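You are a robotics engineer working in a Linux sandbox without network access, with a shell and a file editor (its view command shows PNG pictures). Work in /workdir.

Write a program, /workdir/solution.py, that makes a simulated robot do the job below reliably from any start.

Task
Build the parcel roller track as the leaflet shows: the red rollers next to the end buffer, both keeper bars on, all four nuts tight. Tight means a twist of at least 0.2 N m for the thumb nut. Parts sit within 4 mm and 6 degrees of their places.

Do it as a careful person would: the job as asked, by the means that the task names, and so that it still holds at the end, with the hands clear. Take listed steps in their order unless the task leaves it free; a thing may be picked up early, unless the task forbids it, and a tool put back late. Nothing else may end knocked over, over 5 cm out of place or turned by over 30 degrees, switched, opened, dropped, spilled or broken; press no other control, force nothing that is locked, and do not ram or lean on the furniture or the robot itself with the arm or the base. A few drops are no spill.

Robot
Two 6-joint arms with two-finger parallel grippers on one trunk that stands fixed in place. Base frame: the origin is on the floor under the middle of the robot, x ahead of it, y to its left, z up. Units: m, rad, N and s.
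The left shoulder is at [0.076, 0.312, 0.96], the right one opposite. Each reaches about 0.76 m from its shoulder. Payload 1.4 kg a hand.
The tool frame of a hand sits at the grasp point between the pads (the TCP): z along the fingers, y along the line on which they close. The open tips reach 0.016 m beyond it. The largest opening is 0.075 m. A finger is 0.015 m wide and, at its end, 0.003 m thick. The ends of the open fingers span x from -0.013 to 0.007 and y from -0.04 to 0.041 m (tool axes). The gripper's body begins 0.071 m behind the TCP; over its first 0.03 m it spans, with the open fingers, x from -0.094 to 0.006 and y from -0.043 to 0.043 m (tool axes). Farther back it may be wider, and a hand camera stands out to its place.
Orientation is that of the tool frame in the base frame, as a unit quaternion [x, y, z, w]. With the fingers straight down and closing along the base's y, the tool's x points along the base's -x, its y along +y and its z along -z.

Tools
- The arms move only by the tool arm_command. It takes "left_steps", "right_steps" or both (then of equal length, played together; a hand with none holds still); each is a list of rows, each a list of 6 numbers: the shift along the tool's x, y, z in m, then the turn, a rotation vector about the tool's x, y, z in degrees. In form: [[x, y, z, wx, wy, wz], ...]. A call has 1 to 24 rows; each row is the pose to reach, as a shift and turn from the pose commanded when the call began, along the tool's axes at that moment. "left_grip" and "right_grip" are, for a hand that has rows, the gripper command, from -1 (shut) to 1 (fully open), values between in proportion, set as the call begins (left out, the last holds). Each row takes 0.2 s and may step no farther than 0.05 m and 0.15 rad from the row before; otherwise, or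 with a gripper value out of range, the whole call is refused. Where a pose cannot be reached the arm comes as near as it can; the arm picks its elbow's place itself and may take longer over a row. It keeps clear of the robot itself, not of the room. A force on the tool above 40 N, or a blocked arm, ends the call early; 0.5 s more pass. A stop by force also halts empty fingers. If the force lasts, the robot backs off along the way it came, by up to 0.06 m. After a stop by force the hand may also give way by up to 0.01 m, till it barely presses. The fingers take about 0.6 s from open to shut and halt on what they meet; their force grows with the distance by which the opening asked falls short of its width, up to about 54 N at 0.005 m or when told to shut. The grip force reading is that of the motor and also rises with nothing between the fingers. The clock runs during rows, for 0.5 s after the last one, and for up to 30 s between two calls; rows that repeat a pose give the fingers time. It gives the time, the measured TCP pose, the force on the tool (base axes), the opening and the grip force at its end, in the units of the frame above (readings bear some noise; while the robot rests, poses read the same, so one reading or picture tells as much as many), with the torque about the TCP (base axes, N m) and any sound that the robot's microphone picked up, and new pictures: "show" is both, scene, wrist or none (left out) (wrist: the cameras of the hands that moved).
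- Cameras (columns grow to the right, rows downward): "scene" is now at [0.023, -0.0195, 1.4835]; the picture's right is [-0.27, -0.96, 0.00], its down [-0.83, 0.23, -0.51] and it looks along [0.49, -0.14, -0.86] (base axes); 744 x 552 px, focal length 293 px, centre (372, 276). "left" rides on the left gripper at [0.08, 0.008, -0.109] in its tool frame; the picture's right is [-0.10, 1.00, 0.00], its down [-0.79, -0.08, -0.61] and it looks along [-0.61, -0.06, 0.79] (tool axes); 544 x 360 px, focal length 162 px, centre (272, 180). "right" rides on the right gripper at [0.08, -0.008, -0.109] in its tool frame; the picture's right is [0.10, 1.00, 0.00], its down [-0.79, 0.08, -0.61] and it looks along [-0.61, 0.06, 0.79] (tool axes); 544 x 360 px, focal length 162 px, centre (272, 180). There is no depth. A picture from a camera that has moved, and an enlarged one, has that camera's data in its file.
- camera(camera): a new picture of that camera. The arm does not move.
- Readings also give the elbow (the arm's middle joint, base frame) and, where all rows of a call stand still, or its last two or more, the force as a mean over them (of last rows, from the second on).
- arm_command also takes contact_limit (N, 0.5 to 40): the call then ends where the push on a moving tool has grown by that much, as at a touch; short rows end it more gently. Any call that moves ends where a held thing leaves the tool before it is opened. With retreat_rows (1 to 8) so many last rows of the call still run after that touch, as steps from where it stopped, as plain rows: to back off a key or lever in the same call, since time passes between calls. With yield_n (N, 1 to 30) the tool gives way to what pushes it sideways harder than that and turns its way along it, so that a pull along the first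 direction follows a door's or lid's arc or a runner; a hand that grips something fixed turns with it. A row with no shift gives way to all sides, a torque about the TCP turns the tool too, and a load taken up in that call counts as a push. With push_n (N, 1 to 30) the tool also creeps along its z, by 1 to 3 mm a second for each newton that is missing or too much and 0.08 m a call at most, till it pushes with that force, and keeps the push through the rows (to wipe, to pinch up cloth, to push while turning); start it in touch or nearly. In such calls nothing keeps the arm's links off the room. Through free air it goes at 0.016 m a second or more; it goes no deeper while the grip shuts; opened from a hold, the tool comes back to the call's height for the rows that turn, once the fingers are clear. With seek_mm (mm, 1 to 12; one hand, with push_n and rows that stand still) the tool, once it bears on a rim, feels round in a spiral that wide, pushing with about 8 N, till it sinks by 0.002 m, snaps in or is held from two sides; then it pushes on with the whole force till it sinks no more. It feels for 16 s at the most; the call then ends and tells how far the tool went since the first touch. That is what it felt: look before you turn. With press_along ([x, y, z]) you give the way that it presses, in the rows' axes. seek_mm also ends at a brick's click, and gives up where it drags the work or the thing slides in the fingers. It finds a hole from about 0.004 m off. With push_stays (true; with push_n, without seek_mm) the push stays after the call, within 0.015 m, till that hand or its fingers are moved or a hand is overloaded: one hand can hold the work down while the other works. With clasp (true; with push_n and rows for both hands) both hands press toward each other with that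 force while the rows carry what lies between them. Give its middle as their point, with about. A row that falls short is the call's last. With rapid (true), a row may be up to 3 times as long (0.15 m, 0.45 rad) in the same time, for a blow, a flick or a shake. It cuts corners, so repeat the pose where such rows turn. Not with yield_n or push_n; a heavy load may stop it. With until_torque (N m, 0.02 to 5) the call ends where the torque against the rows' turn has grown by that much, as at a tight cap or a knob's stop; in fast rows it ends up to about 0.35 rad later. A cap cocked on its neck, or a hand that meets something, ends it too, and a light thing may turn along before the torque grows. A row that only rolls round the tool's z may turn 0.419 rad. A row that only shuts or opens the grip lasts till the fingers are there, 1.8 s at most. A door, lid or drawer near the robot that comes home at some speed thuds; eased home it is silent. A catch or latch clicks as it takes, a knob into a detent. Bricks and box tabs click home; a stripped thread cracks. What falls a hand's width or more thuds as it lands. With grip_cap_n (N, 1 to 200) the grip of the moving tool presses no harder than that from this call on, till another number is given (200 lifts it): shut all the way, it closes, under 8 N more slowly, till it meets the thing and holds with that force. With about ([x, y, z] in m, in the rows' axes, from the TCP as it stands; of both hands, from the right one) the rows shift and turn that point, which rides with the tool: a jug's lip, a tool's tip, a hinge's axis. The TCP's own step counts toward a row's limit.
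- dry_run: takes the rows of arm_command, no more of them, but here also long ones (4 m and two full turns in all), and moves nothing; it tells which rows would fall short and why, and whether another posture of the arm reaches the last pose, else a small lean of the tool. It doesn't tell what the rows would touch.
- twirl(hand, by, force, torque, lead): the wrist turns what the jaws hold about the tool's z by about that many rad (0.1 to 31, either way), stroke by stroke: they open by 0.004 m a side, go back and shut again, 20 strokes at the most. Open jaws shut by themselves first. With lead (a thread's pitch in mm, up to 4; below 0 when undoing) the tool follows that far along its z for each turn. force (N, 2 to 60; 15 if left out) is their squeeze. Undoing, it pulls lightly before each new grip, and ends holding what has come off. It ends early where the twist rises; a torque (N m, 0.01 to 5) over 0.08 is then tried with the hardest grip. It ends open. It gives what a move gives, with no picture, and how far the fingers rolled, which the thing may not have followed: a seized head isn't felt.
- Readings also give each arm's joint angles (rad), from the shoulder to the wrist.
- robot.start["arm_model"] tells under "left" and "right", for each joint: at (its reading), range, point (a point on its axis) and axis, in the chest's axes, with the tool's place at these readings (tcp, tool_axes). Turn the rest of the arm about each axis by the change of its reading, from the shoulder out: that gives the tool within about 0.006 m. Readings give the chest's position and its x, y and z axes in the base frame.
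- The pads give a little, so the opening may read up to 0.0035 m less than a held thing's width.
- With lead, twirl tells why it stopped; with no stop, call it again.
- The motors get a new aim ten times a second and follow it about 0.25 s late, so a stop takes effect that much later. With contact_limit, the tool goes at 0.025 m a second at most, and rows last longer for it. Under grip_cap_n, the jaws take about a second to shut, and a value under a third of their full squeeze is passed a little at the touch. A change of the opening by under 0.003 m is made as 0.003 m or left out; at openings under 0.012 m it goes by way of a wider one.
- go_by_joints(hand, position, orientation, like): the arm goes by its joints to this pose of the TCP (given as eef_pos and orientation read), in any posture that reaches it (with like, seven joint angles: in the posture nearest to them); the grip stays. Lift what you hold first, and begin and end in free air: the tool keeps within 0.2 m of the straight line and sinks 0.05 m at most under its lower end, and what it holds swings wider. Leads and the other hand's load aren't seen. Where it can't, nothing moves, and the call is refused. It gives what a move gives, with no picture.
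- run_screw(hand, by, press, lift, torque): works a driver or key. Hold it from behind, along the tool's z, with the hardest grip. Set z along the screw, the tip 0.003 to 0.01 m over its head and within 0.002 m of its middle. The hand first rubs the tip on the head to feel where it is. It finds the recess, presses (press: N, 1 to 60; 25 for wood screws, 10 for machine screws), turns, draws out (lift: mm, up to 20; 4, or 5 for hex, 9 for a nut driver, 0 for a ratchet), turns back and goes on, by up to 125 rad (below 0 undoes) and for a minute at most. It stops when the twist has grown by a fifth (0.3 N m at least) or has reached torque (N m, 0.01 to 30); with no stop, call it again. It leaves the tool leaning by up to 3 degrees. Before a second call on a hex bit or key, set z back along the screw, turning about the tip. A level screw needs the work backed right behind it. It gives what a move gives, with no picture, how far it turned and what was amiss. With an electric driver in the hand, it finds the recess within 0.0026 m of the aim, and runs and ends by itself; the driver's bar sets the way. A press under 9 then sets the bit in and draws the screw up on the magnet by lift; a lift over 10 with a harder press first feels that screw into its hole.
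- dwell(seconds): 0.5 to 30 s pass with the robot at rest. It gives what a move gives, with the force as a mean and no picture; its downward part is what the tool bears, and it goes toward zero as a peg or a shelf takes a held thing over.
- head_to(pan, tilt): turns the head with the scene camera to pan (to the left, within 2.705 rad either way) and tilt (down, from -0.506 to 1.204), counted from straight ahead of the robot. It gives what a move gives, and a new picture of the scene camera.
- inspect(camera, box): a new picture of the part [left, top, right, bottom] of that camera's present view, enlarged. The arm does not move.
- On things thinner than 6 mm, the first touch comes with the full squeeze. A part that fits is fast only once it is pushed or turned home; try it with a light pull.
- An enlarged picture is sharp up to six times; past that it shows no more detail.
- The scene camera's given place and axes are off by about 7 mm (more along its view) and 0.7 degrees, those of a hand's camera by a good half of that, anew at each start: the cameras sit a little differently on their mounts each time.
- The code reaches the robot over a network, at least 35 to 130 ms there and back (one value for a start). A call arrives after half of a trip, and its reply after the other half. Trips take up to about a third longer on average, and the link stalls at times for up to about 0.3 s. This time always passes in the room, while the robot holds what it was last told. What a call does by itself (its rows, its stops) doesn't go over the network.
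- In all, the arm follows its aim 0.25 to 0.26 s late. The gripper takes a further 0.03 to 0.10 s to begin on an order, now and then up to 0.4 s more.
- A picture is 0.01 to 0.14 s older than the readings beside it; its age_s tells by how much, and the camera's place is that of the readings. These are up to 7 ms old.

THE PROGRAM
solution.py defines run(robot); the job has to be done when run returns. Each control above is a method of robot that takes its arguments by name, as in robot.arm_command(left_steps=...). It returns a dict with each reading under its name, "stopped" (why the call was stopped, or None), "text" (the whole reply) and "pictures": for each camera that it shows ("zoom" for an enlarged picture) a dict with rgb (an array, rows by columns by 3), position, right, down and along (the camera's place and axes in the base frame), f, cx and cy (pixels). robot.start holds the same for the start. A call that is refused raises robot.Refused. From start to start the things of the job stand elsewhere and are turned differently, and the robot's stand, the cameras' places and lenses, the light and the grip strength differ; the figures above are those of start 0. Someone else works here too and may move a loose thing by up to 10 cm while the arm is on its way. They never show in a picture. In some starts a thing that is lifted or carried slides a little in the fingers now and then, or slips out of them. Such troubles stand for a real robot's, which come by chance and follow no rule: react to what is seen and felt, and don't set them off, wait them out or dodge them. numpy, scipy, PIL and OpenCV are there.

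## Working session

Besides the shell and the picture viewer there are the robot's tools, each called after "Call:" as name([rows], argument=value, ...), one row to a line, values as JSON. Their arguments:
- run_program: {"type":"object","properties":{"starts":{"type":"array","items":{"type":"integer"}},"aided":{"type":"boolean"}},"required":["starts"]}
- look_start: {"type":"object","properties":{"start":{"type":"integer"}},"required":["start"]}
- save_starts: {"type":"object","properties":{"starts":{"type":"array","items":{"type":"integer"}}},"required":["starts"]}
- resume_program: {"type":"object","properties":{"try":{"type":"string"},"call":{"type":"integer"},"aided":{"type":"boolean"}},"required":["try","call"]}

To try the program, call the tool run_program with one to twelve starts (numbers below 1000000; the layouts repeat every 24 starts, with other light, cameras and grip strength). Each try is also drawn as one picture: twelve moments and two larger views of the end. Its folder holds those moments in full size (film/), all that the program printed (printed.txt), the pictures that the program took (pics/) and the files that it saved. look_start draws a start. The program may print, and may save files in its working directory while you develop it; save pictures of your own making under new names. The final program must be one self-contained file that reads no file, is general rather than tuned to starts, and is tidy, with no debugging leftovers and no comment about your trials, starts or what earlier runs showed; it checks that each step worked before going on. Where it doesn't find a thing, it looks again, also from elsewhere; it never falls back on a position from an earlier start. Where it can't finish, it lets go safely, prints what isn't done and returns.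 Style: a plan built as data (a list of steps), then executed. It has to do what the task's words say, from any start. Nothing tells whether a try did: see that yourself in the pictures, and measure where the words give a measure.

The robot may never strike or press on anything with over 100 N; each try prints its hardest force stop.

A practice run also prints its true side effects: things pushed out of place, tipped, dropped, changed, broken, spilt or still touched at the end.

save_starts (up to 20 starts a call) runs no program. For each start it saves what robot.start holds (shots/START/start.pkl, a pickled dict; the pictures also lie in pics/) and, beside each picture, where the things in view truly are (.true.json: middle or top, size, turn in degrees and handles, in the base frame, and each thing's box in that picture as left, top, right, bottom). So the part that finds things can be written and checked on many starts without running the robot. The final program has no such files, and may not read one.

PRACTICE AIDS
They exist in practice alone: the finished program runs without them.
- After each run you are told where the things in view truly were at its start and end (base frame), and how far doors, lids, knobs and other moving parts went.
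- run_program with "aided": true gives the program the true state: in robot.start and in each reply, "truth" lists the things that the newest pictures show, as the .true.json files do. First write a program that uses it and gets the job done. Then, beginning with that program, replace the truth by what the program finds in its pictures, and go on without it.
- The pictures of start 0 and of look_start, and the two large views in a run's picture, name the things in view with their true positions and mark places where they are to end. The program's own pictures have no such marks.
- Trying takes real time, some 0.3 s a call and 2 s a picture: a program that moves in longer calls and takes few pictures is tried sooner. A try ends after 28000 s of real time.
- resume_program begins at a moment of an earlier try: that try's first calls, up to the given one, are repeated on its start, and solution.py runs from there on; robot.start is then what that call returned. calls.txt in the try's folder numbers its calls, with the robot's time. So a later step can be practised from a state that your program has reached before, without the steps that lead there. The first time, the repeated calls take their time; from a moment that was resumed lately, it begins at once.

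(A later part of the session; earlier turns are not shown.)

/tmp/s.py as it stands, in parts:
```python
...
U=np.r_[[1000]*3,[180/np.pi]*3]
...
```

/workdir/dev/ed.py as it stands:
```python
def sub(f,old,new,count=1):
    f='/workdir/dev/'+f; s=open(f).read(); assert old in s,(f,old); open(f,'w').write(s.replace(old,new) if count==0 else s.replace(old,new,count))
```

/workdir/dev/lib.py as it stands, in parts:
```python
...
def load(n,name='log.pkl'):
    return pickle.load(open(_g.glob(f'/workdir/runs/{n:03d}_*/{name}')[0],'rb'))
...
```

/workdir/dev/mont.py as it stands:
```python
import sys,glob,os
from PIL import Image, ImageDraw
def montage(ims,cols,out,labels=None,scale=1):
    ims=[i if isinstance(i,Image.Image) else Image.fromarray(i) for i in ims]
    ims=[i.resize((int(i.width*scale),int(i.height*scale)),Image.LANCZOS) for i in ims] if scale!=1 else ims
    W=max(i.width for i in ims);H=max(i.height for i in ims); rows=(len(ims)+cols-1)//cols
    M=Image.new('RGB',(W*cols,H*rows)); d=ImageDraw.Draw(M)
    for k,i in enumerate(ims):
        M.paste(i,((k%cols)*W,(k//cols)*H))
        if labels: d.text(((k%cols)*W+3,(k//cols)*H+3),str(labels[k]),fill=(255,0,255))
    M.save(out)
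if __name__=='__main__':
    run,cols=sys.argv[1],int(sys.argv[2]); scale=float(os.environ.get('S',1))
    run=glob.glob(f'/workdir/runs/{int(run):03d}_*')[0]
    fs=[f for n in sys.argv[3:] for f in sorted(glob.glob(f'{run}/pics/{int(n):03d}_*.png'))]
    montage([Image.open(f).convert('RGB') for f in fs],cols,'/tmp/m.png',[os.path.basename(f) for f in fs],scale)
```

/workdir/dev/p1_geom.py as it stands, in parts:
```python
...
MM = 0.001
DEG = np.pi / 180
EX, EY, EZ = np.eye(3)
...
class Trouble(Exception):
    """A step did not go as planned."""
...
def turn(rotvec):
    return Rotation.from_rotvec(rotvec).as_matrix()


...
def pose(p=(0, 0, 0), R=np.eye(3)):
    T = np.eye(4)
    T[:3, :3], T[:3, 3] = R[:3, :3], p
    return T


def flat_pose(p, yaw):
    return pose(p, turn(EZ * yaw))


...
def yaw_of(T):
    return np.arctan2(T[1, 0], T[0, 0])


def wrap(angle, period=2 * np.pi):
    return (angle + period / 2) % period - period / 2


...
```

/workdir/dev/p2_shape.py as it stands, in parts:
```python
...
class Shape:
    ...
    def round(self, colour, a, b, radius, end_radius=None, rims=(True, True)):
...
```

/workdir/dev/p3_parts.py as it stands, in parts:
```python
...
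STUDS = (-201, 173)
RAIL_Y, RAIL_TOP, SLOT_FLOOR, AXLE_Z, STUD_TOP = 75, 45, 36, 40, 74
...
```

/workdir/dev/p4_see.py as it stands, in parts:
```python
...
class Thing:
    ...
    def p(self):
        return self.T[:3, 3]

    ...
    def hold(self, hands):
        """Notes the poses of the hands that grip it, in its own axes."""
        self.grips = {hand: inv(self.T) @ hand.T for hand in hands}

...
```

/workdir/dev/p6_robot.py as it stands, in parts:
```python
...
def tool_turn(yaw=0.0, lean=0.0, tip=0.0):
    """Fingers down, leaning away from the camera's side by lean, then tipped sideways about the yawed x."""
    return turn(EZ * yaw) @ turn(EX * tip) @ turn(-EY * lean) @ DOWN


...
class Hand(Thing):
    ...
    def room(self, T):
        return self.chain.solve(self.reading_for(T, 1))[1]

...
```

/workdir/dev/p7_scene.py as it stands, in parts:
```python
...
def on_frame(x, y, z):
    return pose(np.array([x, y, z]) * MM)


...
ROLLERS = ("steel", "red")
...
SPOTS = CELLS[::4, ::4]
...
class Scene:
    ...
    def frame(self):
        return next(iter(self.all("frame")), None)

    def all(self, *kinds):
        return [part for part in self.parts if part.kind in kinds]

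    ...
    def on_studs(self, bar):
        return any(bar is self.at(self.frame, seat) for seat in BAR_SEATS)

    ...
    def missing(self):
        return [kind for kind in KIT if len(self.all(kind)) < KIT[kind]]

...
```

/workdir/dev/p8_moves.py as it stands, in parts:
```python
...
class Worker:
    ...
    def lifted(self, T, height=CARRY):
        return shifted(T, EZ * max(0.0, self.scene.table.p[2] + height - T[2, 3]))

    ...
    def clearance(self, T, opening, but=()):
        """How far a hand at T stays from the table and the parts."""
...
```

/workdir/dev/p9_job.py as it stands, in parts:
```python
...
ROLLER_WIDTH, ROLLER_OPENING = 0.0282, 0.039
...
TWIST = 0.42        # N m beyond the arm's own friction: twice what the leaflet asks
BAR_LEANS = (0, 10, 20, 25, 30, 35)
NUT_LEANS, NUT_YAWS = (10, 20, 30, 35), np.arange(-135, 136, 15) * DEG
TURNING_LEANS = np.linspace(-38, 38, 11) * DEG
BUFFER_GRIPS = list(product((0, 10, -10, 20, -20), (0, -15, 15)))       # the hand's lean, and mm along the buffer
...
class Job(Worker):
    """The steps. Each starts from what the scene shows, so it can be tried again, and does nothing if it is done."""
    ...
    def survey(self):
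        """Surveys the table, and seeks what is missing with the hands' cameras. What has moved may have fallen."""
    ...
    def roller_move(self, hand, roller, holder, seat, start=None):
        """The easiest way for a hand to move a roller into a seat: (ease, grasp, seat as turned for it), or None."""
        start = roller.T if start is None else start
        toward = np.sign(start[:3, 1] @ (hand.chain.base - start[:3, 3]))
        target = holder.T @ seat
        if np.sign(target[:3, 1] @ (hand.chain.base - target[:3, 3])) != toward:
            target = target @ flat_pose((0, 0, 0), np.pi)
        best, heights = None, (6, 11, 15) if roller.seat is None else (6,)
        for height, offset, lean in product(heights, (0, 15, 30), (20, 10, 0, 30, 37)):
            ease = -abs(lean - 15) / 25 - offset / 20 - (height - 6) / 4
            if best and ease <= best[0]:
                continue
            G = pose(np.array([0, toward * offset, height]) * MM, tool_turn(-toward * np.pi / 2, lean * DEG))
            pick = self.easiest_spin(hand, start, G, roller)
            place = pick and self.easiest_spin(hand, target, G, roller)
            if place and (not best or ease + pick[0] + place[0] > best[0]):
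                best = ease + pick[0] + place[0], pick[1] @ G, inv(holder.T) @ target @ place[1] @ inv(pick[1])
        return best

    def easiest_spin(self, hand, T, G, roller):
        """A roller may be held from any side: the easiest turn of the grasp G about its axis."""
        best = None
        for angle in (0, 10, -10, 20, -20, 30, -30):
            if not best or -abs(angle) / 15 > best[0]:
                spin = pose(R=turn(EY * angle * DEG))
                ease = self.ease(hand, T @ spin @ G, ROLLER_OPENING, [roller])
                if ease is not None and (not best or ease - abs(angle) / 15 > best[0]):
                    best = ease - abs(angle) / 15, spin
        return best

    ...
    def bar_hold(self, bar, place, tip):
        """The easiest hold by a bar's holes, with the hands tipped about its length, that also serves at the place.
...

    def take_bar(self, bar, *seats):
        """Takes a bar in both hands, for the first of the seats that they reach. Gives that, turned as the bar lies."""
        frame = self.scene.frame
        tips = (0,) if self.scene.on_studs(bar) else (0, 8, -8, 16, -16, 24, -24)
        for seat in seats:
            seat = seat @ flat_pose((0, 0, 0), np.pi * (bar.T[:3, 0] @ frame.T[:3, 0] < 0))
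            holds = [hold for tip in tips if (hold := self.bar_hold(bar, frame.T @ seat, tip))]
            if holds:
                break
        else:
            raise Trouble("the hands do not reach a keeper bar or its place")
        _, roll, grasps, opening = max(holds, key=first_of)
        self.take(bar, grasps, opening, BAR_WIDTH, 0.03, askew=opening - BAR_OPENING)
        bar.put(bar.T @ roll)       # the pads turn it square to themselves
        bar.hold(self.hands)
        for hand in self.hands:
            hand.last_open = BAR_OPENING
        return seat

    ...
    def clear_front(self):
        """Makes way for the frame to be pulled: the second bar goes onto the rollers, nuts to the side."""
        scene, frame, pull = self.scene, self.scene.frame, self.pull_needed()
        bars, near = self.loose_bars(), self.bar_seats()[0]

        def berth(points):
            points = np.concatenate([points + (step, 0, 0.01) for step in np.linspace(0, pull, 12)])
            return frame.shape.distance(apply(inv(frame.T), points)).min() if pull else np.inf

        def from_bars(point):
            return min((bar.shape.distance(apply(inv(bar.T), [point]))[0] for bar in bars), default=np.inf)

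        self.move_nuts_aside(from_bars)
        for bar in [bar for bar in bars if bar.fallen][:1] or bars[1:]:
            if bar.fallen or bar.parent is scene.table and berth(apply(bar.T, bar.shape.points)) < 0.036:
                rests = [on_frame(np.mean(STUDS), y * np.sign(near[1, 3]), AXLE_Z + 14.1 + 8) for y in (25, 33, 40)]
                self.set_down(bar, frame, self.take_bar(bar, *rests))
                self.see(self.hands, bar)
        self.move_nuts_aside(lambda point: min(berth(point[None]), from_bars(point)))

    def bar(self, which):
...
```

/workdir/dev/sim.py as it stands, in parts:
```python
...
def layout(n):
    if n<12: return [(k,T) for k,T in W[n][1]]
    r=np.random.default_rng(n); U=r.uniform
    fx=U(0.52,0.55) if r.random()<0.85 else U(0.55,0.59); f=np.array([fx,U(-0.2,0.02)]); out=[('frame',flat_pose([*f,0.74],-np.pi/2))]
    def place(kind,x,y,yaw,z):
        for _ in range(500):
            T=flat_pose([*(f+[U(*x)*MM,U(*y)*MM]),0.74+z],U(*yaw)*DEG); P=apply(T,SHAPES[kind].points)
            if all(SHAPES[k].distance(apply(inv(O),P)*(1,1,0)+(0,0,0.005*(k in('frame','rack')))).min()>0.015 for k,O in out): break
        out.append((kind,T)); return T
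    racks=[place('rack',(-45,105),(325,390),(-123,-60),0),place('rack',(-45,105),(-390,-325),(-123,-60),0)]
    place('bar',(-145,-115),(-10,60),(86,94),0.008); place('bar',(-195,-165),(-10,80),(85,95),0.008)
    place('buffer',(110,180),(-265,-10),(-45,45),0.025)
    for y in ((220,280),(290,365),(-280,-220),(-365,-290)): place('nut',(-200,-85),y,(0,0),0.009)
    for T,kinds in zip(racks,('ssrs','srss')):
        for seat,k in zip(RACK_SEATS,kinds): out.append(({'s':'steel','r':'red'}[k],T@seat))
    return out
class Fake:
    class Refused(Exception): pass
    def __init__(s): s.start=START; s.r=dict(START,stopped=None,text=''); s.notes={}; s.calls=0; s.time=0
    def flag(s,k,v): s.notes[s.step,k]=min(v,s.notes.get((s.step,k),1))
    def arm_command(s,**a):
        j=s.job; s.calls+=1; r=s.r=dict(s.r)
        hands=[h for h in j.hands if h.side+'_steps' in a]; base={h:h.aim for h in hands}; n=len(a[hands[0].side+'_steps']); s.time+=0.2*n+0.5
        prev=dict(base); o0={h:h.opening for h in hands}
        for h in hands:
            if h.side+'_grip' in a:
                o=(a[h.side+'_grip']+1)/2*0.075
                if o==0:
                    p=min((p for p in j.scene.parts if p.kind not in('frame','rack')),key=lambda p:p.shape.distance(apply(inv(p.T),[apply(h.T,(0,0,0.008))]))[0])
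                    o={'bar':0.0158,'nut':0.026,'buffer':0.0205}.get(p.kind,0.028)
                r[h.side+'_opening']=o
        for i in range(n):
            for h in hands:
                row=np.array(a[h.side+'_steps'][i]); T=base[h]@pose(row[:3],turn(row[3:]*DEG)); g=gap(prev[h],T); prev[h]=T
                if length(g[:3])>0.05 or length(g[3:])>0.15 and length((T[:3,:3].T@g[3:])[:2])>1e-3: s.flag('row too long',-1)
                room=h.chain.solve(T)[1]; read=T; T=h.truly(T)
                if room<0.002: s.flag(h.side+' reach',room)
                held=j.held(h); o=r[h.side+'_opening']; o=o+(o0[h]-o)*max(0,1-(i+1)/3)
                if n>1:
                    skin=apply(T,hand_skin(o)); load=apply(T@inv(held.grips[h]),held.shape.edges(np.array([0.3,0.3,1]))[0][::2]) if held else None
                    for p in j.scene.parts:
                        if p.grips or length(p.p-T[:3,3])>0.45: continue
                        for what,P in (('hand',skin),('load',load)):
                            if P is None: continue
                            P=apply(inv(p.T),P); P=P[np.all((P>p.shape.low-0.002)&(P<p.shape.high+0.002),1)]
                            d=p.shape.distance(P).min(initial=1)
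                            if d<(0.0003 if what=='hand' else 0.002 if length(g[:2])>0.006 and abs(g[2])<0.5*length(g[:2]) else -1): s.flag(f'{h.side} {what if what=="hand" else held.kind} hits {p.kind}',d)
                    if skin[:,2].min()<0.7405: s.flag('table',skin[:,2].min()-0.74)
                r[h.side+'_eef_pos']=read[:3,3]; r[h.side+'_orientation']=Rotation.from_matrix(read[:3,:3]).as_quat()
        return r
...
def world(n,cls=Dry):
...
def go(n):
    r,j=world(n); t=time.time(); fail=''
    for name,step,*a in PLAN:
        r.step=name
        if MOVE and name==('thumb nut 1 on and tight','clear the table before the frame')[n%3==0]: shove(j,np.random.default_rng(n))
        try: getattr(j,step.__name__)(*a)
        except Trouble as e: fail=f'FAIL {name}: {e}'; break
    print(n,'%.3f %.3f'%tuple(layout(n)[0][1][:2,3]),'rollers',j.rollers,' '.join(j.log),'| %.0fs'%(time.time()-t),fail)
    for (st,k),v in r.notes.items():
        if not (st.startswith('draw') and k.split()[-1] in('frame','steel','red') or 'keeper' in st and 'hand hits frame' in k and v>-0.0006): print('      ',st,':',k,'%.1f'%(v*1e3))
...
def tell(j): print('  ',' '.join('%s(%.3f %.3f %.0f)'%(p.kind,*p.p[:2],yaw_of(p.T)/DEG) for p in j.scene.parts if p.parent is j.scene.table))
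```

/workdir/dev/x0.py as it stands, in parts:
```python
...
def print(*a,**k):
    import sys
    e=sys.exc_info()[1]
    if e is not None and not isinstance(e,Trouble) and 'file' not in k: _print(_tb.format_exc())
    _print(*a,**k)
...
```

```bash
cd /workdir/dev && ls ../runs/049_start16/pics | head -8; head -5 ../runs/049_start16/calls.txt | cut -c1-200; cat ../runs/049_start16/pics/$(ls ../runs/049_start16/pics | grep zoom.json | head -1); cat t_survey.py | head -40
```

```text
000_left.json
000_left.png
000_right.json
000_right.png
000_scene.json
000_scene.png
002_scene.json
002_scene.png
1 1.8 s arm_command
2 3.0 s head_to
3 3.2 s inspect
4 9.7 s arm_command
5 9.7 s camera
{"position": [0.0295, 0.0001, 1.4874], "right": [0.0011, -1.0, 0.0], "down": [-0.8302, -0.0009, -0.5574], "along": [0.5574, 0.0006, -0.8302], "f": 521.3, "cx": 230.4, "cy": 290.5, "age_s": 0.111}"""t_survey.py RUN:START ...: repeats the logged surveys with the present code."""
from looks import *
from rp import _time,_where
for spec in sys.argv[1:]:
    run,s=map(int,spec.split(':'))
    for o in looks(run,s):
        if o['kind']!='survey': continue
        j=job_from(o['before'],run,s,o['call']); t=_time.time(); note=''
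        try: j.scene.survey()
        except (End,Trouble) as e: note=repr(e)
        old=job_from(o['after'],run,s,o['end'])
        diff=[]
        for p in j.scene.parts:
            d=min([length(p.p-q.p) for q in old.scene.all(p.kind)],default=9)
            if d>0.004: diff.append('+'+_where(p))
        for q in old.scene.parts:
            d=min([length(p.p-q.p) for p in j.scene.all(q.kind)],default=9)
            if d>0.004: diff.append('-'+_where(q))
        print(spec,o['call'],'%.1fs'%(_time.time()-t),'missing',j.scene.missing(),'(was',old.scene.missing(),')',note,' '.join(diff),flush=True)
```

```bash
cd /workdir/dev && export OMP_NUM_THREADS=1 OPENBLAS_NUM_THREADS=1; cat > t_w24.py <<'E'
from lib import *
import json
from PIL import Image
W=pickle.load(open('worlds.pkl','rb')); SP={}
for s in range(12,24):
    d=f'/workdir/runs/049_start{s}/pics/'
    def shot(n): return dict(json.load(open(d+n+'.json')),rgb=np.array(Image.open(d+n+'.png')))
    class R:
        start=pickle.load(open(f'/workdir/shots/{s}/start.pkl','rb'))
        def head_to(s,**k): return dict(pictures=dict(scene=shot('002_scene')))
        def inspect(s,**k): return dict(pictures=dict(zoom=shot('003_zoom')))
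    j=Job(R()); sc=j.scene
    for h in j.hands: h.local=pose((0.25,0.47*h.outward,0.99),tool_turn(0.5*h.outward,0.2))
    sc.survey(); W[s]=(sc.table.local,[(p.kind,p.T) for p in sc.parts],sc.space)
    edge=SPOTS[...,0][sc.space>0].min()
    print(s,sc.missing(),sc.frame.p,'edge %.3f'%(edge-sc.frame.p[0]),[(np.round((r.p-sc.frame.p)[:2],3).tolist(),round(wrap(yaw_of(r.T)+np.pi/2,np.pi)/DEG)) for r in sc.all('rack')])
pickle.dump(W,open('worlds24.pkl','wb'))
E
python3 t_w24.py
```

```text
12 [] [ 0.531  -0.1131  0.7402] edge -0.231 [([0.035, 0.348], -5), ([0.006, -0.353], -25)]
13 [] [ 0.5277 -0.1049  0.7397] edge -0.228 [([-0.013, -0.32], -3), ([0.135, 0.355], -33)]
14 [] [ 0.55   -0.1591  0.7396] edge -0.230 [([0.028, 0.387], -21), ([0.077, -0.374], 19)]
15 [] [ 0.5312 -0.116   0.7395] edge -0.221 [([0.1, 0.336], -5), ([0.014, -0.321], 2)]
16 [] [ 0.5875 -0.209   0.74  ] edge -0.238 [([0.07, -0.364], -19), ([-0.025, 0.384], -8)]
17 [] [ 0.5386 -0.2132  0.7398] edge -0.229 [([-0.033, -0.34], -17), ([0.125, 0.366], 34)]
18 [] [ 0.5251 -0.0505  0.7397] edge -0.225 [([0.042, 0.353], 33), ([0.031, -0.346], 15)]
19 [] [ 0.5336 -0.1137  0.7396] edge -0.234 [([0.094, -0.364], 7), ([0.017, 0.346], 17)]
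20 [] [ 0.5514 -0.1058  0.7389] edge -0.231 [([0.055, -0.328], -2), ([-0.008, 0.337], 13)]
21 [] [ 0.5267 -0.1112  0.7399] edge -0.227 [([-0.002, -0.335], 11), ([0.083, 0.357], 9)]
22 [] [ 0.52   -0.206   0.7402] edge -0.230 [([0.003, 0.382], -6), ([0.05, -0.364], 6)]
23 [] [ 0.5329 -0.1164  0.74  ] edge -0.223 [([-0.002, 0.357], -14), ([0.059, -0.353], 14)]
```

```bash
cd /workdir/dev && export OMP_NUM_THREADS=1 OPENBLAS_NUM_THREADS=1; python3 - <<'E'
from ed import sub
sub('sim.py',"open('worlds.pkl','rb')","open('worlds24.pkl','rb')")
sub('sim.py',"    if n<12: return [(k,T) for k,T in W[n][1]]","    if n<24 or n>=2400: return [(k,T) for k,T in W[n%24][1]]")
sub('sim.py',"f=np.array([fx,U(-0.2,0.02)])","f=np.array([fx,U(-0.22,0.02)])")
E
(ERR=1 python3 sim.py "[2400+24*k+16 for k in range(12)]+[2400+24*k+13 for k in range(10)]" > /tmp/simA.txt &) ; ERR=1 python3 sim.py "[2400+24*k+17 for k in range(20)]" > /tmp/simB.txt; sleep 5; cat /tmp/simA.txt /tmp/simB.txt | cut -c1-250
```

```text
2417 0.539 -0.213 rollers 7  | 4s FAIL steel roller into slot 1: no hand reaches both a roller and its slot
2441 0.539 -0.213 rollers 10 bar 0:-35,0:0 n bar 8:-35,-8:0 pull 80 bar 0:-20,0:-20 bar 0:-35,0:-20 n l10/180 n r10/180 n l35/115 n r10/180 buffer -32:0 | 13s 
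2465 0.539 -0.213 rollers 1  | 1s FAIL red rollers to the buffer's end: no hand reaches both a roller and its slot
2489 0.539 -0.213 rollers 7  | 4s FAIL steel roller into slot 1: no hand reaches both a roller and its slot
2513 0.539 -0.213 rollers 7  | 4s FAIL steel roller into slot 1: no hand reaches both a roller and its slot
2537 0.539 -0.213 rollers 1  | 1s FAIL red rollers to the buffer's end: no hand reaches both a roller and its slot
2561 0.539 -0.213 rollers 7  | 4s FAIL steel roller into slot 1: no hand reaches both a roller and its slot
2585 0.539 -0.213 rollers 7  | 4s FAIL steel roller into slot 1: no hand reaches both a roller and its slot
2609 0.539 -0.213 rollers 1  | 1s FAIL red rollers to the buffer's end: no hand reaches both a roller and its slot
2633 0.539 -0.213 rollers 7  | 4s FAIL steel roller into slot 1: no hand reaches both a roller and its slot
2657 0.539 -0.213 rollers 1  | 1s FAIL red rollers to the buffer's end: no hand reaches both a roller and its slot
2681 0.539 -0.213 rollers 1  | 1s FAIL red rollers to the buffer's end: no hand reaches both a roller and its slot
2705 0.539 -0.213 rollers 1  | 1s FAIL red rollers to the buffer's end: no hand reaches both a roller and its slot
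2729 0.539 -0.213 rollers 7  | 4s FAIL steel roller into slot 1: no hand reaches both a roller and its slot
2753 0.539 -0.213 rollers 1  | 1s FAIL red rollers to the buffer's end: no hand reaches both a roller and its slot
2777 0.539 -0.213 rollers 7  | 4s FAIL steel roller into slot 1: no hand reaches both a roller and its slot
2801 0.539 -0.213 rollers 7  | 4s FAIL steel roller into slot 1: no hand reaches both a roller and its slot
2825 0.539 -0.213 rollers 10 bar 0:-35,0:0 n bar 8:-35,-8:0 pull 80 bar 0:-20,0:-20 bar 0:-35,0:-20 n l10/180 n r10/180 n l35/115 n r20/180 buffer -32:0 | 13s 
2849 0.539 -0.213 rollers 7  | 4s FAIL steel roller into slot 1: no hand reaches both a roller and its slot
2873 0.539 -0.213 rollers 1  | 1s FAIL red rollers to the buffer's end: no hand reaches both a roller and its slot
```

```bash
sleep 100; cat /tmp/simA.txt | cut -c1-250; cd /workdir/runs/049_start17; ls film; grep -n "inspect" calls.txt | head -12
```

```text
00_0s.png
01_49s.png
02_87s.png
03_144s.png
04_205s.png
05_322s.png
06_443s.png
07_651s.png
08_765s.png
09_945s.png
10_1104s.png
11_1323s.png
3:3 3.4 s inspect
6:6 9.2 s inspect
9:9 12.9 s inspect
22:22 28.1 s inspect
26:26 37.1 s inspect
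124:124 165.3 s inspect
226:226 291.7 s inspect
227:227 291.8 s inspect
233:233 296.3 s inspect
234:234 296.4 s inspect
285:285 358.8 s inspect
286:286 358.9 s inspect
```

View /workdir/runs/049_start17/film.png

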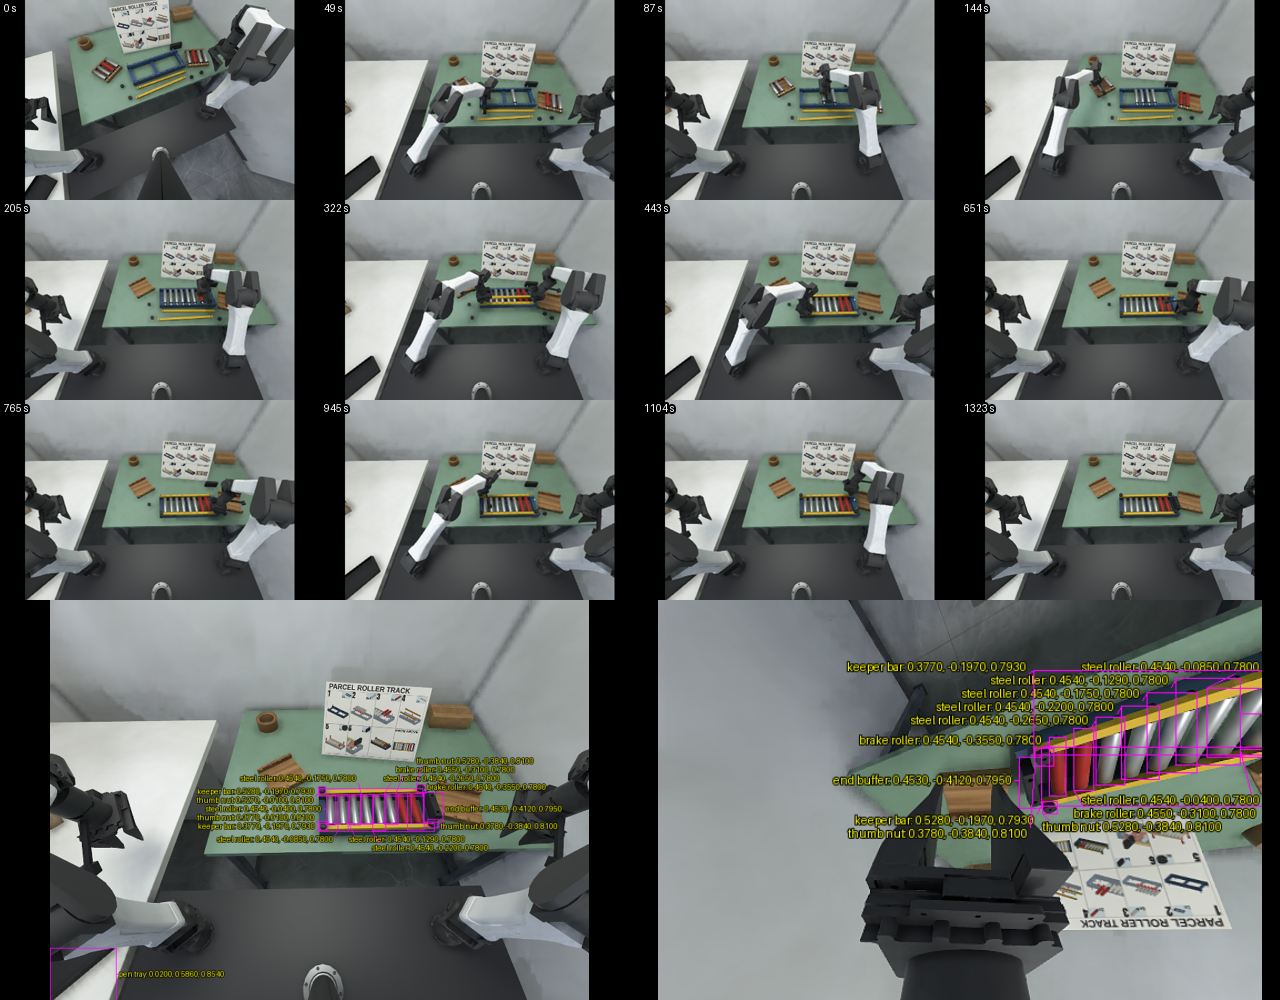

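```bash
cd /workdir/dev && export OMP_NUM_THREADS=1 OPENBLAS_NUM_THREADS=1; pgrep -af sim.py; cat /tmp/simA.txt | cut -c1-250; cat > t_tmp.py <<'E'
import sys; sys.argv=['x','[]']
exec(open('sim.py').read())
r,j=world(17); tell(j)
sc=j.scene
for roller in sc.all(*ROLLERS):
    if roller.p[1]<0: continue
    print(roller.kind,roller.p)
    for hand in j.hands:
      out=[]
      start=roller.T
      toward=np.sign(start[:3,1]@(hand.chain.base-start[:3,3]))
      for flip,offset,lean,angle in product((1,-1),(0,15,30,45),(0,10,20,30,37,45),range(-60,61,10)):
        G=pose(np.array([0,toward*offset,6])*MM,tool_turn(-flip*toward*np.pi/2,flip*lean*DEG))
        T=start@pose(R=turn(EY*angle*DEG))@G
        reach=min(hand.room(T),hand.room(j.lifted(T))+0.004)
        if reach>-0.02:
            c=j.clearance(T,ROLLER_OPENING,[roller]); c2=j.clearance(T,ROLLER_OPENING,sc.all(*ROLLERS))
            out.append((round(reach*1e3),round(c*1e4)/10,round(c2*1e4)/10,flip,offset,lean,angle))
      out.sort(reverse=True)
      print('  ',hand.side,'full',[o for o in out if o[1]>0.5][:7]); print('  ',hand.side,'alone',[o for o in out if o[2]>0.5][:7])
      print('  ',hand.side,'alone<=30',[o for o in out if o[2]>0.5 and o[4]<=30 and abs(o[6])<=40][:7])
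E
python3 t_tmp.py
```

```text
2416 0.588 -0.209 rollers 10  | 6s FAIL clear the table before the frame: the hands do not reach a keeper bar or its place
2440 0.588 -0.209 rollers 5  | 10s FAIL steel roller into slot 3: no hand reaches both a roller and its slot
2464 0.588 -0.209 rollers 10  | 6s FAIL clear the table before the frame: the hands do not reach a keeper bar or its place
2488 0.588 -0.209 rollers 10  | 6s FAIL clear the table before the frame: the hands do not reach a keeper bar or its place
2512 0.588 -0.209 rollers 4  | 6s FAIL steel roller into slot 3: no hand reaches both a roller and its slot
2536 0.588 -0.209 rollers 10  | 6s FAIL clear the table before the frame: the hands do not reach a keeper bar or its place
2560 0.588 -0.209 rollers 10  | 6s FAIL clear the table before the frame: the hands do not reach a keeper bar or its place
2584 0.588 -0.209 rollers 10  | 6s FAIL clear the table before the frame: the hands do not reach a keeper bar or its place
2608 0.588 -0.209 rollers 10  | 6s FAIL clear the table before the frame: the hands do not reach a keeper bar or its place
2632 0.588 -0.209 rollers 10  | 6s FAIL clear the table before the frame: the hands do not reach a keeper bar or its place
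2656 0.588 -0.209 rollers 10 bar -0:-35,0:0 bar 8:-35,-8:0 pull 130 bar 0:-35,0:-20 bar 0:-35,0:-20 n l10/180 n r10/180 n l35/115 n r10/180 buffer 48:-20 | 14s 
2680 0.588 -0.209 rollers 10  | 6s FAIL clear the table before the frame: the hands do not reach a keeper bar or its place
2413 0.528 -0.105 rollers 10 bar 0:0,0:0 pull 50 bar 0:-20,0:-20 bar 0:-35,0:0 n l10/180 n r10/180 n l30/145 n r20/180 buffer 36:-0 | 11s 
2437 0.528 -0.105 rollers 10 n bar 0:0,0:0 pull 60 bar 0:-20,0:-20 bar 0:-35,0:0 n l10/180 n r10/180 n l35/135 n r10/180 buffer 32:-0 | 12s 
2461 0.528 -0.105 rollers 10 n bar 0:0,0:0 pull 60 bar 0:-20,0:-20 bar 0:-35,0:0 n l10/180 n r10/180 n l35/135 n r10/180 buffer 36:-0 | 12s 
2485 0.528 -0.105 rollers 10 bar 0:0,0:0 pull 55 bar 0:-20,0:-20 bar 0:-35,0:0 n l10/180 n r10/180 n l35/140 n r10/180 buffer 32:-0 | 11s 
2509 0.528 -0.105 rollers 10 bar 0:0,0:0 pull 50 bar 0:-20,0:-20 bar 0:-35,0:0 n l10/180 n r10/180 n l35/135 n r20/180 buffer 36:-0 | 11s 
2533 0.528 -0.105 rollers 10 bar 0:0,0:0 pull 55 bar 0:-20,0:-20 bar 0:-35,0:0 n l10/180 n r10/180 n l35/145 n r20/180 buffer 36:-0 | 11s 
2557 0.528 -0.105 rollers 10 bar 0:0,0:0 pull 45 bar 0:-20,0:-20 bar 0:-35,0:0 n l10/180 n r10/180 n l30/135 n r20/180 buffer 36:-0 | 9s 
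2581 0.528 -0.105 rollers 10 bar 0:0,0:0 pull 45 bar 0:-20,0:-20 bar 0:-35,0:0 n l10/180 n r10/180 n l35/135 n r20/180 buffer -32:-0 | 9s 
2605 0.528 -0.105 rollers 10 bar 0:0,0:0 pull 55 bar 0:-20,0:-20 bar 0:-35,0:-20 n l10/180 n r10/180 n l30/145 n r20/180 buffer 36:-0 | 8s 
2629 0.528 -0.105 rollers 10 bar 0:0,0:0 pull 55 bar 0:-20,0:-20 bar 0:-35,0:0 n l10/180 n r10/180 n l30/135 n r10/180 buffer 32:-0 | 9s 
   frame(0.539 -0.213 -89) rack(0.506 -0.554 -107) rack(0.664 0.153 124) bar(0.425 -0.214 90) bar(0.365 -0.185 93) buffer(0.676 -0.445 177) nut(0.367 -0.522 120) nut(0.359 -0.431 129) nut(0.369 0.053 2) nut(0.481 0.081 3)
steel [0.7022 0.0971 0.7647]
   left full [(-7, 1.4, 4.9, 1, 45, 45, 10), (-14, 1.4, 5.1, 1, 30, 45, 10)]
   left alone [(25, -1.3, 1.2, 1, 45, 45, 20), (18, -4.1, 1.8, 1, 30, 45, 20), (10, -1.2, 1.0, 1, 45, 37, 20), (10, -4.1, 1.8, 1, 15, 45, 20), (2, -2.7, 1.0, 1, 30, 37, 20), (-4, -1.4, 0.6, 1, 45, 30, 20), (-6, -2.7, 1.0, 1, 15, 37, 20)]
   left alone<=30 [(18, -4.1, 1.8, 1, 30, 45, 20), (10, -4.1, 1.8, 1, 15, 45, 20), (2, -2.7, 1.0, 1, 30, 37, 20), (-6, -2.7, 1.0, 1, 15, 37, 20), (-10, -5.8, 1.0, -1, 0, 20, 20), (-12, -1.2, 1.0, -1, 30, 10, 20), (-13, -1.7, 0.6, 1, 30, 30, 20)]
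   right full []
   right alone []
   right alone<=30 []
red [0.6767 0.1342 0.7647]
   left full [(32, 1.4, 5.1, 1, 45, 45, 10), (25, 1.4, 5.1, 1, 30, 45, 10), (18, 1.4, 5.1, 1, 15, 45, 10), (14, 2.6, 4.3, 1, 45, 37, 10), (10, 1.4, 5.1, 1, 0, 45, 10), (7, 2.6, 4.3, 1, 30, 37, 10), (0, 5.5, 7.4, 1, 45, 45, 0)]
   left alone [(63, -1.3, 1.8, 1, 45, 45, 20), (56, -4.1, 1.8, 1, 30, 45, 20), (48, -4.1, 1.8, 1, 15, 45, 20), (47, -1.2, 1.0, 1, 45, 37, 20), (39, -2.7, 1.0, 1, 30, 37, 20), (39, -4.1, 1.8, 1, 0, 45, 20), (32, 1.4, 5.1, 1, 45, 45, 10)]
   left alone<=30 [(56, -4.1, 1.8, 1, 30, 45, 20), (48, -4.1, 1.8, 1, 15, 45, 20), (39, -2.7, 1.0, 1, 30, 37, 20), (39, -4.1, 1.8, 1, 0, 45, 20), (31, -2.7, 1.0, 1, 15, 37, 20), (25, 1.4, 5.1, 1, 30, 45, 10), (23, -1.7, 0.6, 1, 30, 30, 20)]
   right full []
   right alone []
   right alone<=30 []
steel [0.6513 0.1713 0.7647]
   left full [(71, 1.4, 2.1, 1, 45, 45, 10), (63, 1.4, 4.9, 1, 30, 45, 10), (55, 1.4, 4.9, 1, 15, 45, 10), (51, 2.6, 4.3, 1, 45, 37, 10), (47, 1.4, 5.1, 1, 0, 45, 10), (43, 2.6, 4.3, 1, 30, 37, 10), (39, 5.5, 8.8, 1, 45, 45, 0)]
   left alone [(84, -4.1, 0.6, 1, 15, 45, 20), (83, -1.2, 1.0, 1, 45, 37, 20), (75, -2.7, 1.0, 1, 30, 37, 20), (75, -4.1, 1.8, 1, 0, 45, 20), (71, 1.4, 2.1, 1, 45, 45, 10), (66, -1.4, 0.6, 1, 45, 30, 20), (65, -2.7, 1.0, 1, 15, 37, 20)]
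   left alone<=30 [(84, -4.1, 0.6, 1, 15, 45, 20), (75, -2.7, 1.0, 1, 30, 37, 20), (75, -4.1, 1.8, 1, 0, 45, 20), (65, -2.7, 1.0, 1, 15, 37, 20), (63, 1.4, 4.9, 1, 30, 45, 10), (57, -1.7, 0.6, 1, 30, 30, 20), (56, -2.7, 1.0, 1, 0, 37, 20)]
   right full []
   right alone []
   right alone<=30 []
steel [0.6259 0.2084 0.7647]
   left full [(137, 1.8, 1.8, 1, 45, 45, 20), (128, 1.8, 1.8, 1, 30, 45, 20), (118, 1.8, 1.8, 1, 15, 45, 20), (118, 1.0, 1.0, 1, 45, 37, 20), (109, 1.8, 1.8, 1, 0, 45, 20), (108, 5.1, 5.1, 1, 45, 45, 10), (108, 1.0, 1.0, 1, 30, 37, 20)]
   left alone [(137, 1.8, 1.8, 1, 45, 45, 20), (128, 1.8, 1.8, 1, 30, 45, 20), (118, 1.8, 1.8, 1, 15, 45, 20), (118, 1.0, 1.0, 1, 45, 37, 20), (109, 1.8, 1.8, 1, 0, 45, 20), (108, 5.1, 5.1, 1, 45, 45, 10), (108, 1.0, 1.0, 1, 30, 37, 20)]
   left alone<=30 [(128, 1.8, 1.8, 1, 30, 45, 20), (118, 1.8, 1.8, 1, 15, 45, 20), (109, 1.8, 1.8, 1, 0, 45, 20), (108, 1.0, 1.0, 1, 30, 37, 20), (99, 5.1, 5.1, 1, 30, 45, 10), (98, 1.0, 1.0, 1, 15, 37, 20), (91, 5.1, 5.1, 1, 15, 45, 10)]
   right full []
   right alone []
   right alone<=30 []
```

```bash
cd /workdir/dev && export OMP_NUM_THREADS=1 OPENBLAS_NUM_THREADS=1; cat > e_tmp.py <<'E'
from ed import sub
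f='p9_job.py'
sub(f,'''        best, heights = None, (6, 11, 15) if roller.seat is None else (6,)
        for height, offset, lean in product(heights, (0, 15, 30), (20, 10, 0, 30, 37)):
''','''        best, heights = None, (6, 11, 15) if roller.seat is None else (6, 9)
        for height, offset, lean in product(heights, (0, 15, 30, 45), (20, 10, 0, 30, 37, 45)):
''')
sub(f,'''        for angle in (0, 10, -10, 20, -20, 30, -30):''','''        for angle in sorted(range(-30, 31, 5), key=abs):''')
sub(f,'''    def take_bar(self, bar, *seats):
        """Takes a bar in both hands, for the first of the seats that they reach. Gives that, turned as the bar lies."""
        frame = self.scene.frame
        tips = (0,) if self.scene.on_studs(bar) else (0, 8, -8, 16, -16, 24, -24)
        for seat in seats:
            seat = seat @ flat_pose((0, 0, 0), np.pi * (bar.T[:3, 0] @ frame.T[:3, 0] < 0))
            holds = [hold for tip in tips if (hold := self.bar_hold(bar, frame.T @ seat, tip))]
            if holds:
                break
        else:
            raise Trouble("the hands do not reach a keeper bar or its place")
        _, roll, grasps, opening = max(holds, key=first_of)
''','''    def take_bar(self, bar, *seats):
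        """Takes a bar in both hands, for an early one of the seats that is easy to reach. Gives that, turned to suit."""
        frame, holds = self.scene.frame, []
        tips = (0,) if self.scene.on_studs(bar) else (0, 8, -8, 16, -16, 24, -24)
        for (rank, seat), tip in product(enumerate(seats), tips):
            seat = seat @ flat_pose((0, 0, 0), np.pi * (bar.T[:3, 0] @ frame.T[:3, 0] < 0))
            if hold := self.bar_hold(bar, frame.T @ seat, tip):
                holds.append((hold[0] - rank / 4, seat, *hold[1:]))
        if not holds:
            raise Trouble("the hands do not reach a keeper bar or its place")
        _, seat, roll, grasps, opening = max(holds, key=first_of)
''')
sub(f,'''                rests = [on_frame(np.mean(STUDS), y * np.sign(near[1, 3]), AXLE_Z + 14.1 + 8) for y in (25, 33, 40)]
''','''                inward = -np.sign(frame.p[1] * frame.T[1, 0])       # along the frame, towards the farther arm
                rests = [on_frame(np.mean(STUDS) + x * inward, y * np.sign(near[1, 3]), AXLE_Z + 14.1 + 8)
                         for x, y in BAR_RESTS]
''')
sub(f,'''BAR_LEANS = (0, 10, 20, 25, 30, 35)
''','''BAR_LEANS = (0, 10, 20, 25, 30, 35)
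BAR_RESTS = ((0, 25), (30, 25), (30, 33), (60, 33), (60, 40), (90, 40))     # on the rollers, in mm from the middle
''')
f='sim.py'
sub(f,'''                if room<0.002: s.flag(h.side+' reach',room)''','''                if room<0.002: s.flag(h.side+' reach',room)
                s.rooms[s.step]=min(room,s.rooms.get(s.step,1))''')
sub(f,'''s.notes={};''','''s.notes={}; s.rooms={};''')
sub(f,''''| %.0fs'%(time.time()-t),fail)''',''''| %.0fs'%(time.time()-t),'tight:',' '.join('%s%s=%.0f'%(k[:5],k[-1] if k[-1].isdigit() else k[10] if k[:5]=='thumb' else '',v*1e3) for k,v in r.rooms.items() if v<0.014),fail,flush=True)''')
E
python3 e_tmp.py; (ERR=1 python3 sim.py "[2400+24*k+16 for k in range(16)]" > /tmp/simA.txt &) ; ERR=1 python3 sim.py "[2400+24*k+17 for k in range(20)]" > /tmp/simB.txt; sleep 5; cat /tmp/simA.txt /tmp/simB.txt | cut -c1-300
```

```text
2416 0.588 -0.209 rollers 10 bar -0:-35,0:0 bar 8:-35,-8:0 pull 145 bar 0:-35,0:-20 bar 0:-35,0:-20 n l10/180 n r10/180 n l35/120 n r10/180 buffer 44:-20 | 27s tight: thumb4=9 
2440 0.588 -0.209 rollers 9 bar -0:-35,0:0 bar 8:-35,-8:0 pull 150 bar 0:-35,0:-20 bar 0:-35,0:-20 n l10/180 n r10/180 n l35/115 n n r10/180 buffer 48:-20 | 25s tight: red r=2 steel5=6 
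2464 0.588 -0.209 rollers 10 bar -0:-35,0:0 bar 8:-35,-8:0 pull 135 bar 0:-35,0:-20 bar 0:-35,0:-20 n l10/180 n r10/180 n l35/115 n r10/180 buffer 44:-20 | 24s tight:  
2488 0.588 -0.209 rollers 10 bar -0:-35,0:0 bar 8:-35,-8:0 pull 145 bar 0:-35,0:-20 bar 0:-35,0:-20 n l10/180 n r10/180 n l35/120 n r10/180 buffer 44:-20 | 27s tight: steel5=12 thumb3=13 thumb4=7 
2512 0.588 -0.209 rollers 10 bar -0:-35,0:0 bar 8:-35,-8:0 pull 130 bar 0:-30,0:-20 bar 0:-35,0:-10 n l10/180 n r10/180 n l35/120 n r20/180 buffer -56:-0 | 28s tight: steel5=14 
2536 0.588 -0.209 rollers 10 bar -0:-35,0:0 bar 8:-35,-8:0 pull 140 bar 0:-35,0:-20 bar 0:-35,0:-20 n l10/180 n r10/180 n l35/115 n r10/180 buffer -44:10 | 24s tight: steel5=8 thumb4=6 end b=3 
2560 0.588 -0.209 rollers 10 bar -0:-35,0:0 bar 8:-35,-8:0 pull 145 bar 0:-35,0:-20 bar 0:-35,0:-20 n l10/180 n r10/180 n l35/120 n r10/180 buffer 44:-20 | 23s tight: thumb4=13 
2584 0.588 -0.209 rollers 9 bar -0:-35,0:0 bar 8:-35,-8:0 pull 145 bar 0:-35,0:-20 bar 0:-35,0:-20 n l10/180 n r10/180 n l35/115 n r10/180 buffer 44:-20 | 20s tight: red r=4 steel5=12 thumb4=6 
2608 0.588 -0.209 rollers 10 bar -0:-35,0:0 bar 8:-35,-8:0 pull 155 bar 0:-35,0:-20 bar 0:-35,0:-20 n l10/180 n r10/180 n l35/120 n r10/180 buffer 44:-20 | 29s tight: thumb4=10 
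2632 0.588 -0.209 rollers 10 bar -0:-35,0:0 bar 8:-35,-8:0 pull 135 bar 0:-35,0:-20 bar 0:-35,0:-20 n l10/180 n r10/180 n l35/115 n r10/180 buffer -36:10 | 27s tight: thumb4=14 
2656 0.588 -0.209 rollers 10 bar -0:-35,0:0 bar 8:-35,-8:0 pull 130 bar 0:-35,0:-20 bar 0:-35,0:-20 n l10/180 n r10/180 n l35/115 n r10/180 buffer 48:-20 | 28s tight: steel5=9 thumb4=5 
2680 0.588 -0.209 rollers 10 bar -0:-35,0:0 bar 8:-35,-8:0 pull 135 bar 0:-35,0:-20 bar 0:-35,0:-20 n l10/180 n r10/180 n l35/115 n r10/180 buffer 48:-20 | 28s tight: steel5=12 thumb4=8 
2704 0.588 -0.209 rollers 10 bar -0:-35,0:0 bar 8:-35,-8:0 pull 145 bar 0:-35,0:-20 bar 0:-35,0:-20 n l10/180 n r10/180 n l35/120 n n r10/180 buffer 48:-20 | 31s tight: steel5=5 
2728 0.588 -0.209 rollers 10 bar -0:-35,0:0 bar 8:-35,-8:0 pull 135 bar 0:-35,0:-20 bar 0:-35,0:-20 n l10/180 n r10/180 n l35/115 n r10/180 buffer -40:10 | 23s tight: steel5=10 thumb4=7 end b=6 
2752 0.588 -0.209 rollers 10 bar -0:-35,0:0 bar 8:-35,-8:0 pull 150 bar 0:-35,0:-20 bar 0:-35,0:-20 n l10/180 n r10/180 n l35/115 n r10/180 buffer -40:10 | 25s tight: steel5=8 clear=13 near =13 thumb4=3 end b=13 
2776 0.588 -0.209 rollers 10 bar -0:-35,0:0 bar 8:-35,-8:0 pull 150 bar 0:-35,0:-20 bar 0:-35,0:-20 n l10/180 n r10/180 n l35/115 n r10/180 buffer -36:10 | 28s tight: clear=14 near =14 thumb4=13 
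2417 0.539 -0.213 rollers 10 bar 0:-35,0:0 n bar 8:-35,-8:0 pull 85 bar 0:-20,0:-10 bar -0:-35,0:-10 n l10/180 n r10/180 n l35/115 n r20/180 buffer -36:-0 | 25s tight:  
2441 0.539 -0.213 rollers 10 bar 0:-35,0:0 n bar 8:-35,-8:0 pull 80 bar 0:-20,0:-20 bar 0:-35,0:-20 n l10/180 n r10/180 n l35/115 n r10/180 buffer -32:0 | 23s tight:  
2465 0.539 -0.213 rollers 10 bar 0:-35,0:0 n bar 8:-35,-8:0 pull 90 bar 0:-20,0:-20 bar 0:-35,0:-20 n l10/180 n r10/180 n l35/110 n r10/180 buffer -32:0 | 22s tight:  
2489 0.539 -0.213 rollers 10 bar 0:-35,0:0 n bar 8:-35,-8:0 pull 80 bar 0:-20,0:-10 bar 0:-35,0:-10 n l10/180 n r10/180 n l35/115 n r20/180 buffer -32:0 | 24s tight:  
2513 0.539 -0.213 rollers 10 bar 0:-35,0:0 n bar 8:-35,-8:0 pull 85 bar 0:-20,0:-20 bar 0:-35,0:-20 n l10/180 n r10/180 n l35/115 n r10/180 buffer -32:0 | 24s tight:  
2537 0.539 -0.213 rollers 10 bar 0:-35,0:0 n bar 8:-35,-8:0 pull 90 bar 0:-20,0:-20 bar 0:-35,0:-20 n l10/180 n r10/180 n l35/110 n r10/180 buffer -32:0 | 22s tight:  
2561 0.539 -0.213 rollers 10 bar 0:-35,0:0 n bar 8:-35,-8:0 pull 85 bar 0:-20,0:-20 bar 0:-35,0:-20 n l10/180 n r10/180 n l35/115 n r10/180 buffer -32:0 | 20s tight: red r=12 
2585 0.539 -0.213 rollers 10 bar 0:-35,0:0 n bar 8:-35,-8:0 pull 85 bar 0:-20,0:-20 bar 0:-35,0:-20 n l10/180 n r10/180 n l35/115 n r10/180 buffer -32:0 | 20s tight:  
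2609 0.539 -0.213 rollers 10 bar 0:-35,0:0 n bar 8:-35,-8:0 pull 100 bar 0:-25,0:-10 bar 0:-35,0:0 n l10/180 n r10/180 n r30/145 n n r10/180 buffer -32:0 | 30s tight:  
2633 0.539 -0.213 rollers 10 bar 0:-35,0:0 n bar 8:-35,-8:0 pull 80 bar 0:-20,0:-20 bar 0:-35,0:-10 n l10/180 n r10/180 n l35/115 n r20/180 buffer -32:0 | 24s tight:  
2657 0.539 -0.213 rollers 10 bar 0:-35,0:0 n bar 8:-35,-8:0 pull 90 bar 0:-20,0:-20 bar 0:-35,0:-20 n l10/180 n r10/180 n l35/110 n r10/180 buffer -32:0 | 25s tight:  
2681 0.539 -0.213 rollers 10 bar 0:-35,0:0 n bar 8:-35,-8:0 pull 85 bar 0:-20,0:-20 bar 0:-35,0:-20 n l10/180 n r10/180 n l35/115 n r10/180 buffer -32:0 | 25s tight:  
2705 0.539 -0.213 rollers 10 bar 0:-35,0:0 n bar 8:-35,-8:0 pull 95 bar 0:-25,0:-20 bar 0:-35,0:0 n l10/180 n r10/180 n l35/110 n r10/180 buffer -36:-0 | 25s tight:  
2729 0.539 -0.213 rollers 10 bar 0:-35,0:0 n bar 8:-35,-8:0 pull 90 bar 0:-20,0:-20 bar -0:-35,0:-10 n l10/180 n r10/180 n l35/110 n r10/180 buffer -32:0 | 24s tight:  
2753 0.539 -0.213 rollers 10 bar 0:-35,0:0 n bar 8:-35,-8:0 pull 90 bar 0:-20,0:-20 bar 0:-35,0:-20 n l10/180 n r10/180 n l35/110 n r10/180 buffer -28:-0 | 19s tight:  
2777 0.539 -0.213 rollers 10 bar 0:-35,0:0 n bar 8:-35,-8:0 pull 85 bar 0:-20,0:-20 bar 0:-35,0:-10 n l10/180 n r10/180 n l35/110 n r10/180 buffer -32:0 | 20s tight:  
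2801 0.539 -0.213 rollers 10 bar 0:-35,0:0 n bar 8:-35,-8:0 pull 85 bar 0:-20,0:-20 bar 0:-35,0:-10 n l10/180 n r10/180 n l35/115 n r20/180 buffer -32:0 | 24s tight:  
2825 0.539 -0.213 rollers 10 bar 0:-35,0:0 n bar 8:-35,-8:0 pull 80 bar 0:-20,0:-20 bar 0:-35,0:-20 n l10/180 n r10/180 n l35/115 n r20/180 buffer -32:0 | 24s tight:  
2849 0.539 -0.213 rollers 10 bar 0:-35,0:0 n bar 8:-35,-8:0 pull 85 bar 0:-20,0:-20 bar 0:-35,0:-20 n l10/180 n r10/180 n l35/115 n r10/180 buffer -32:0 | 24s tight:  
2873 0.539 -0.213 rollers 10 bar 0:-35,0:0 n bar 8:-35,-8:0 pull 90 bar 0:-20,0:-20 bar -0:-35,0:-10 n l10/180 n r10/180 n l35/110 n r10/180 buffer -32:0 | 23s tight:  
```

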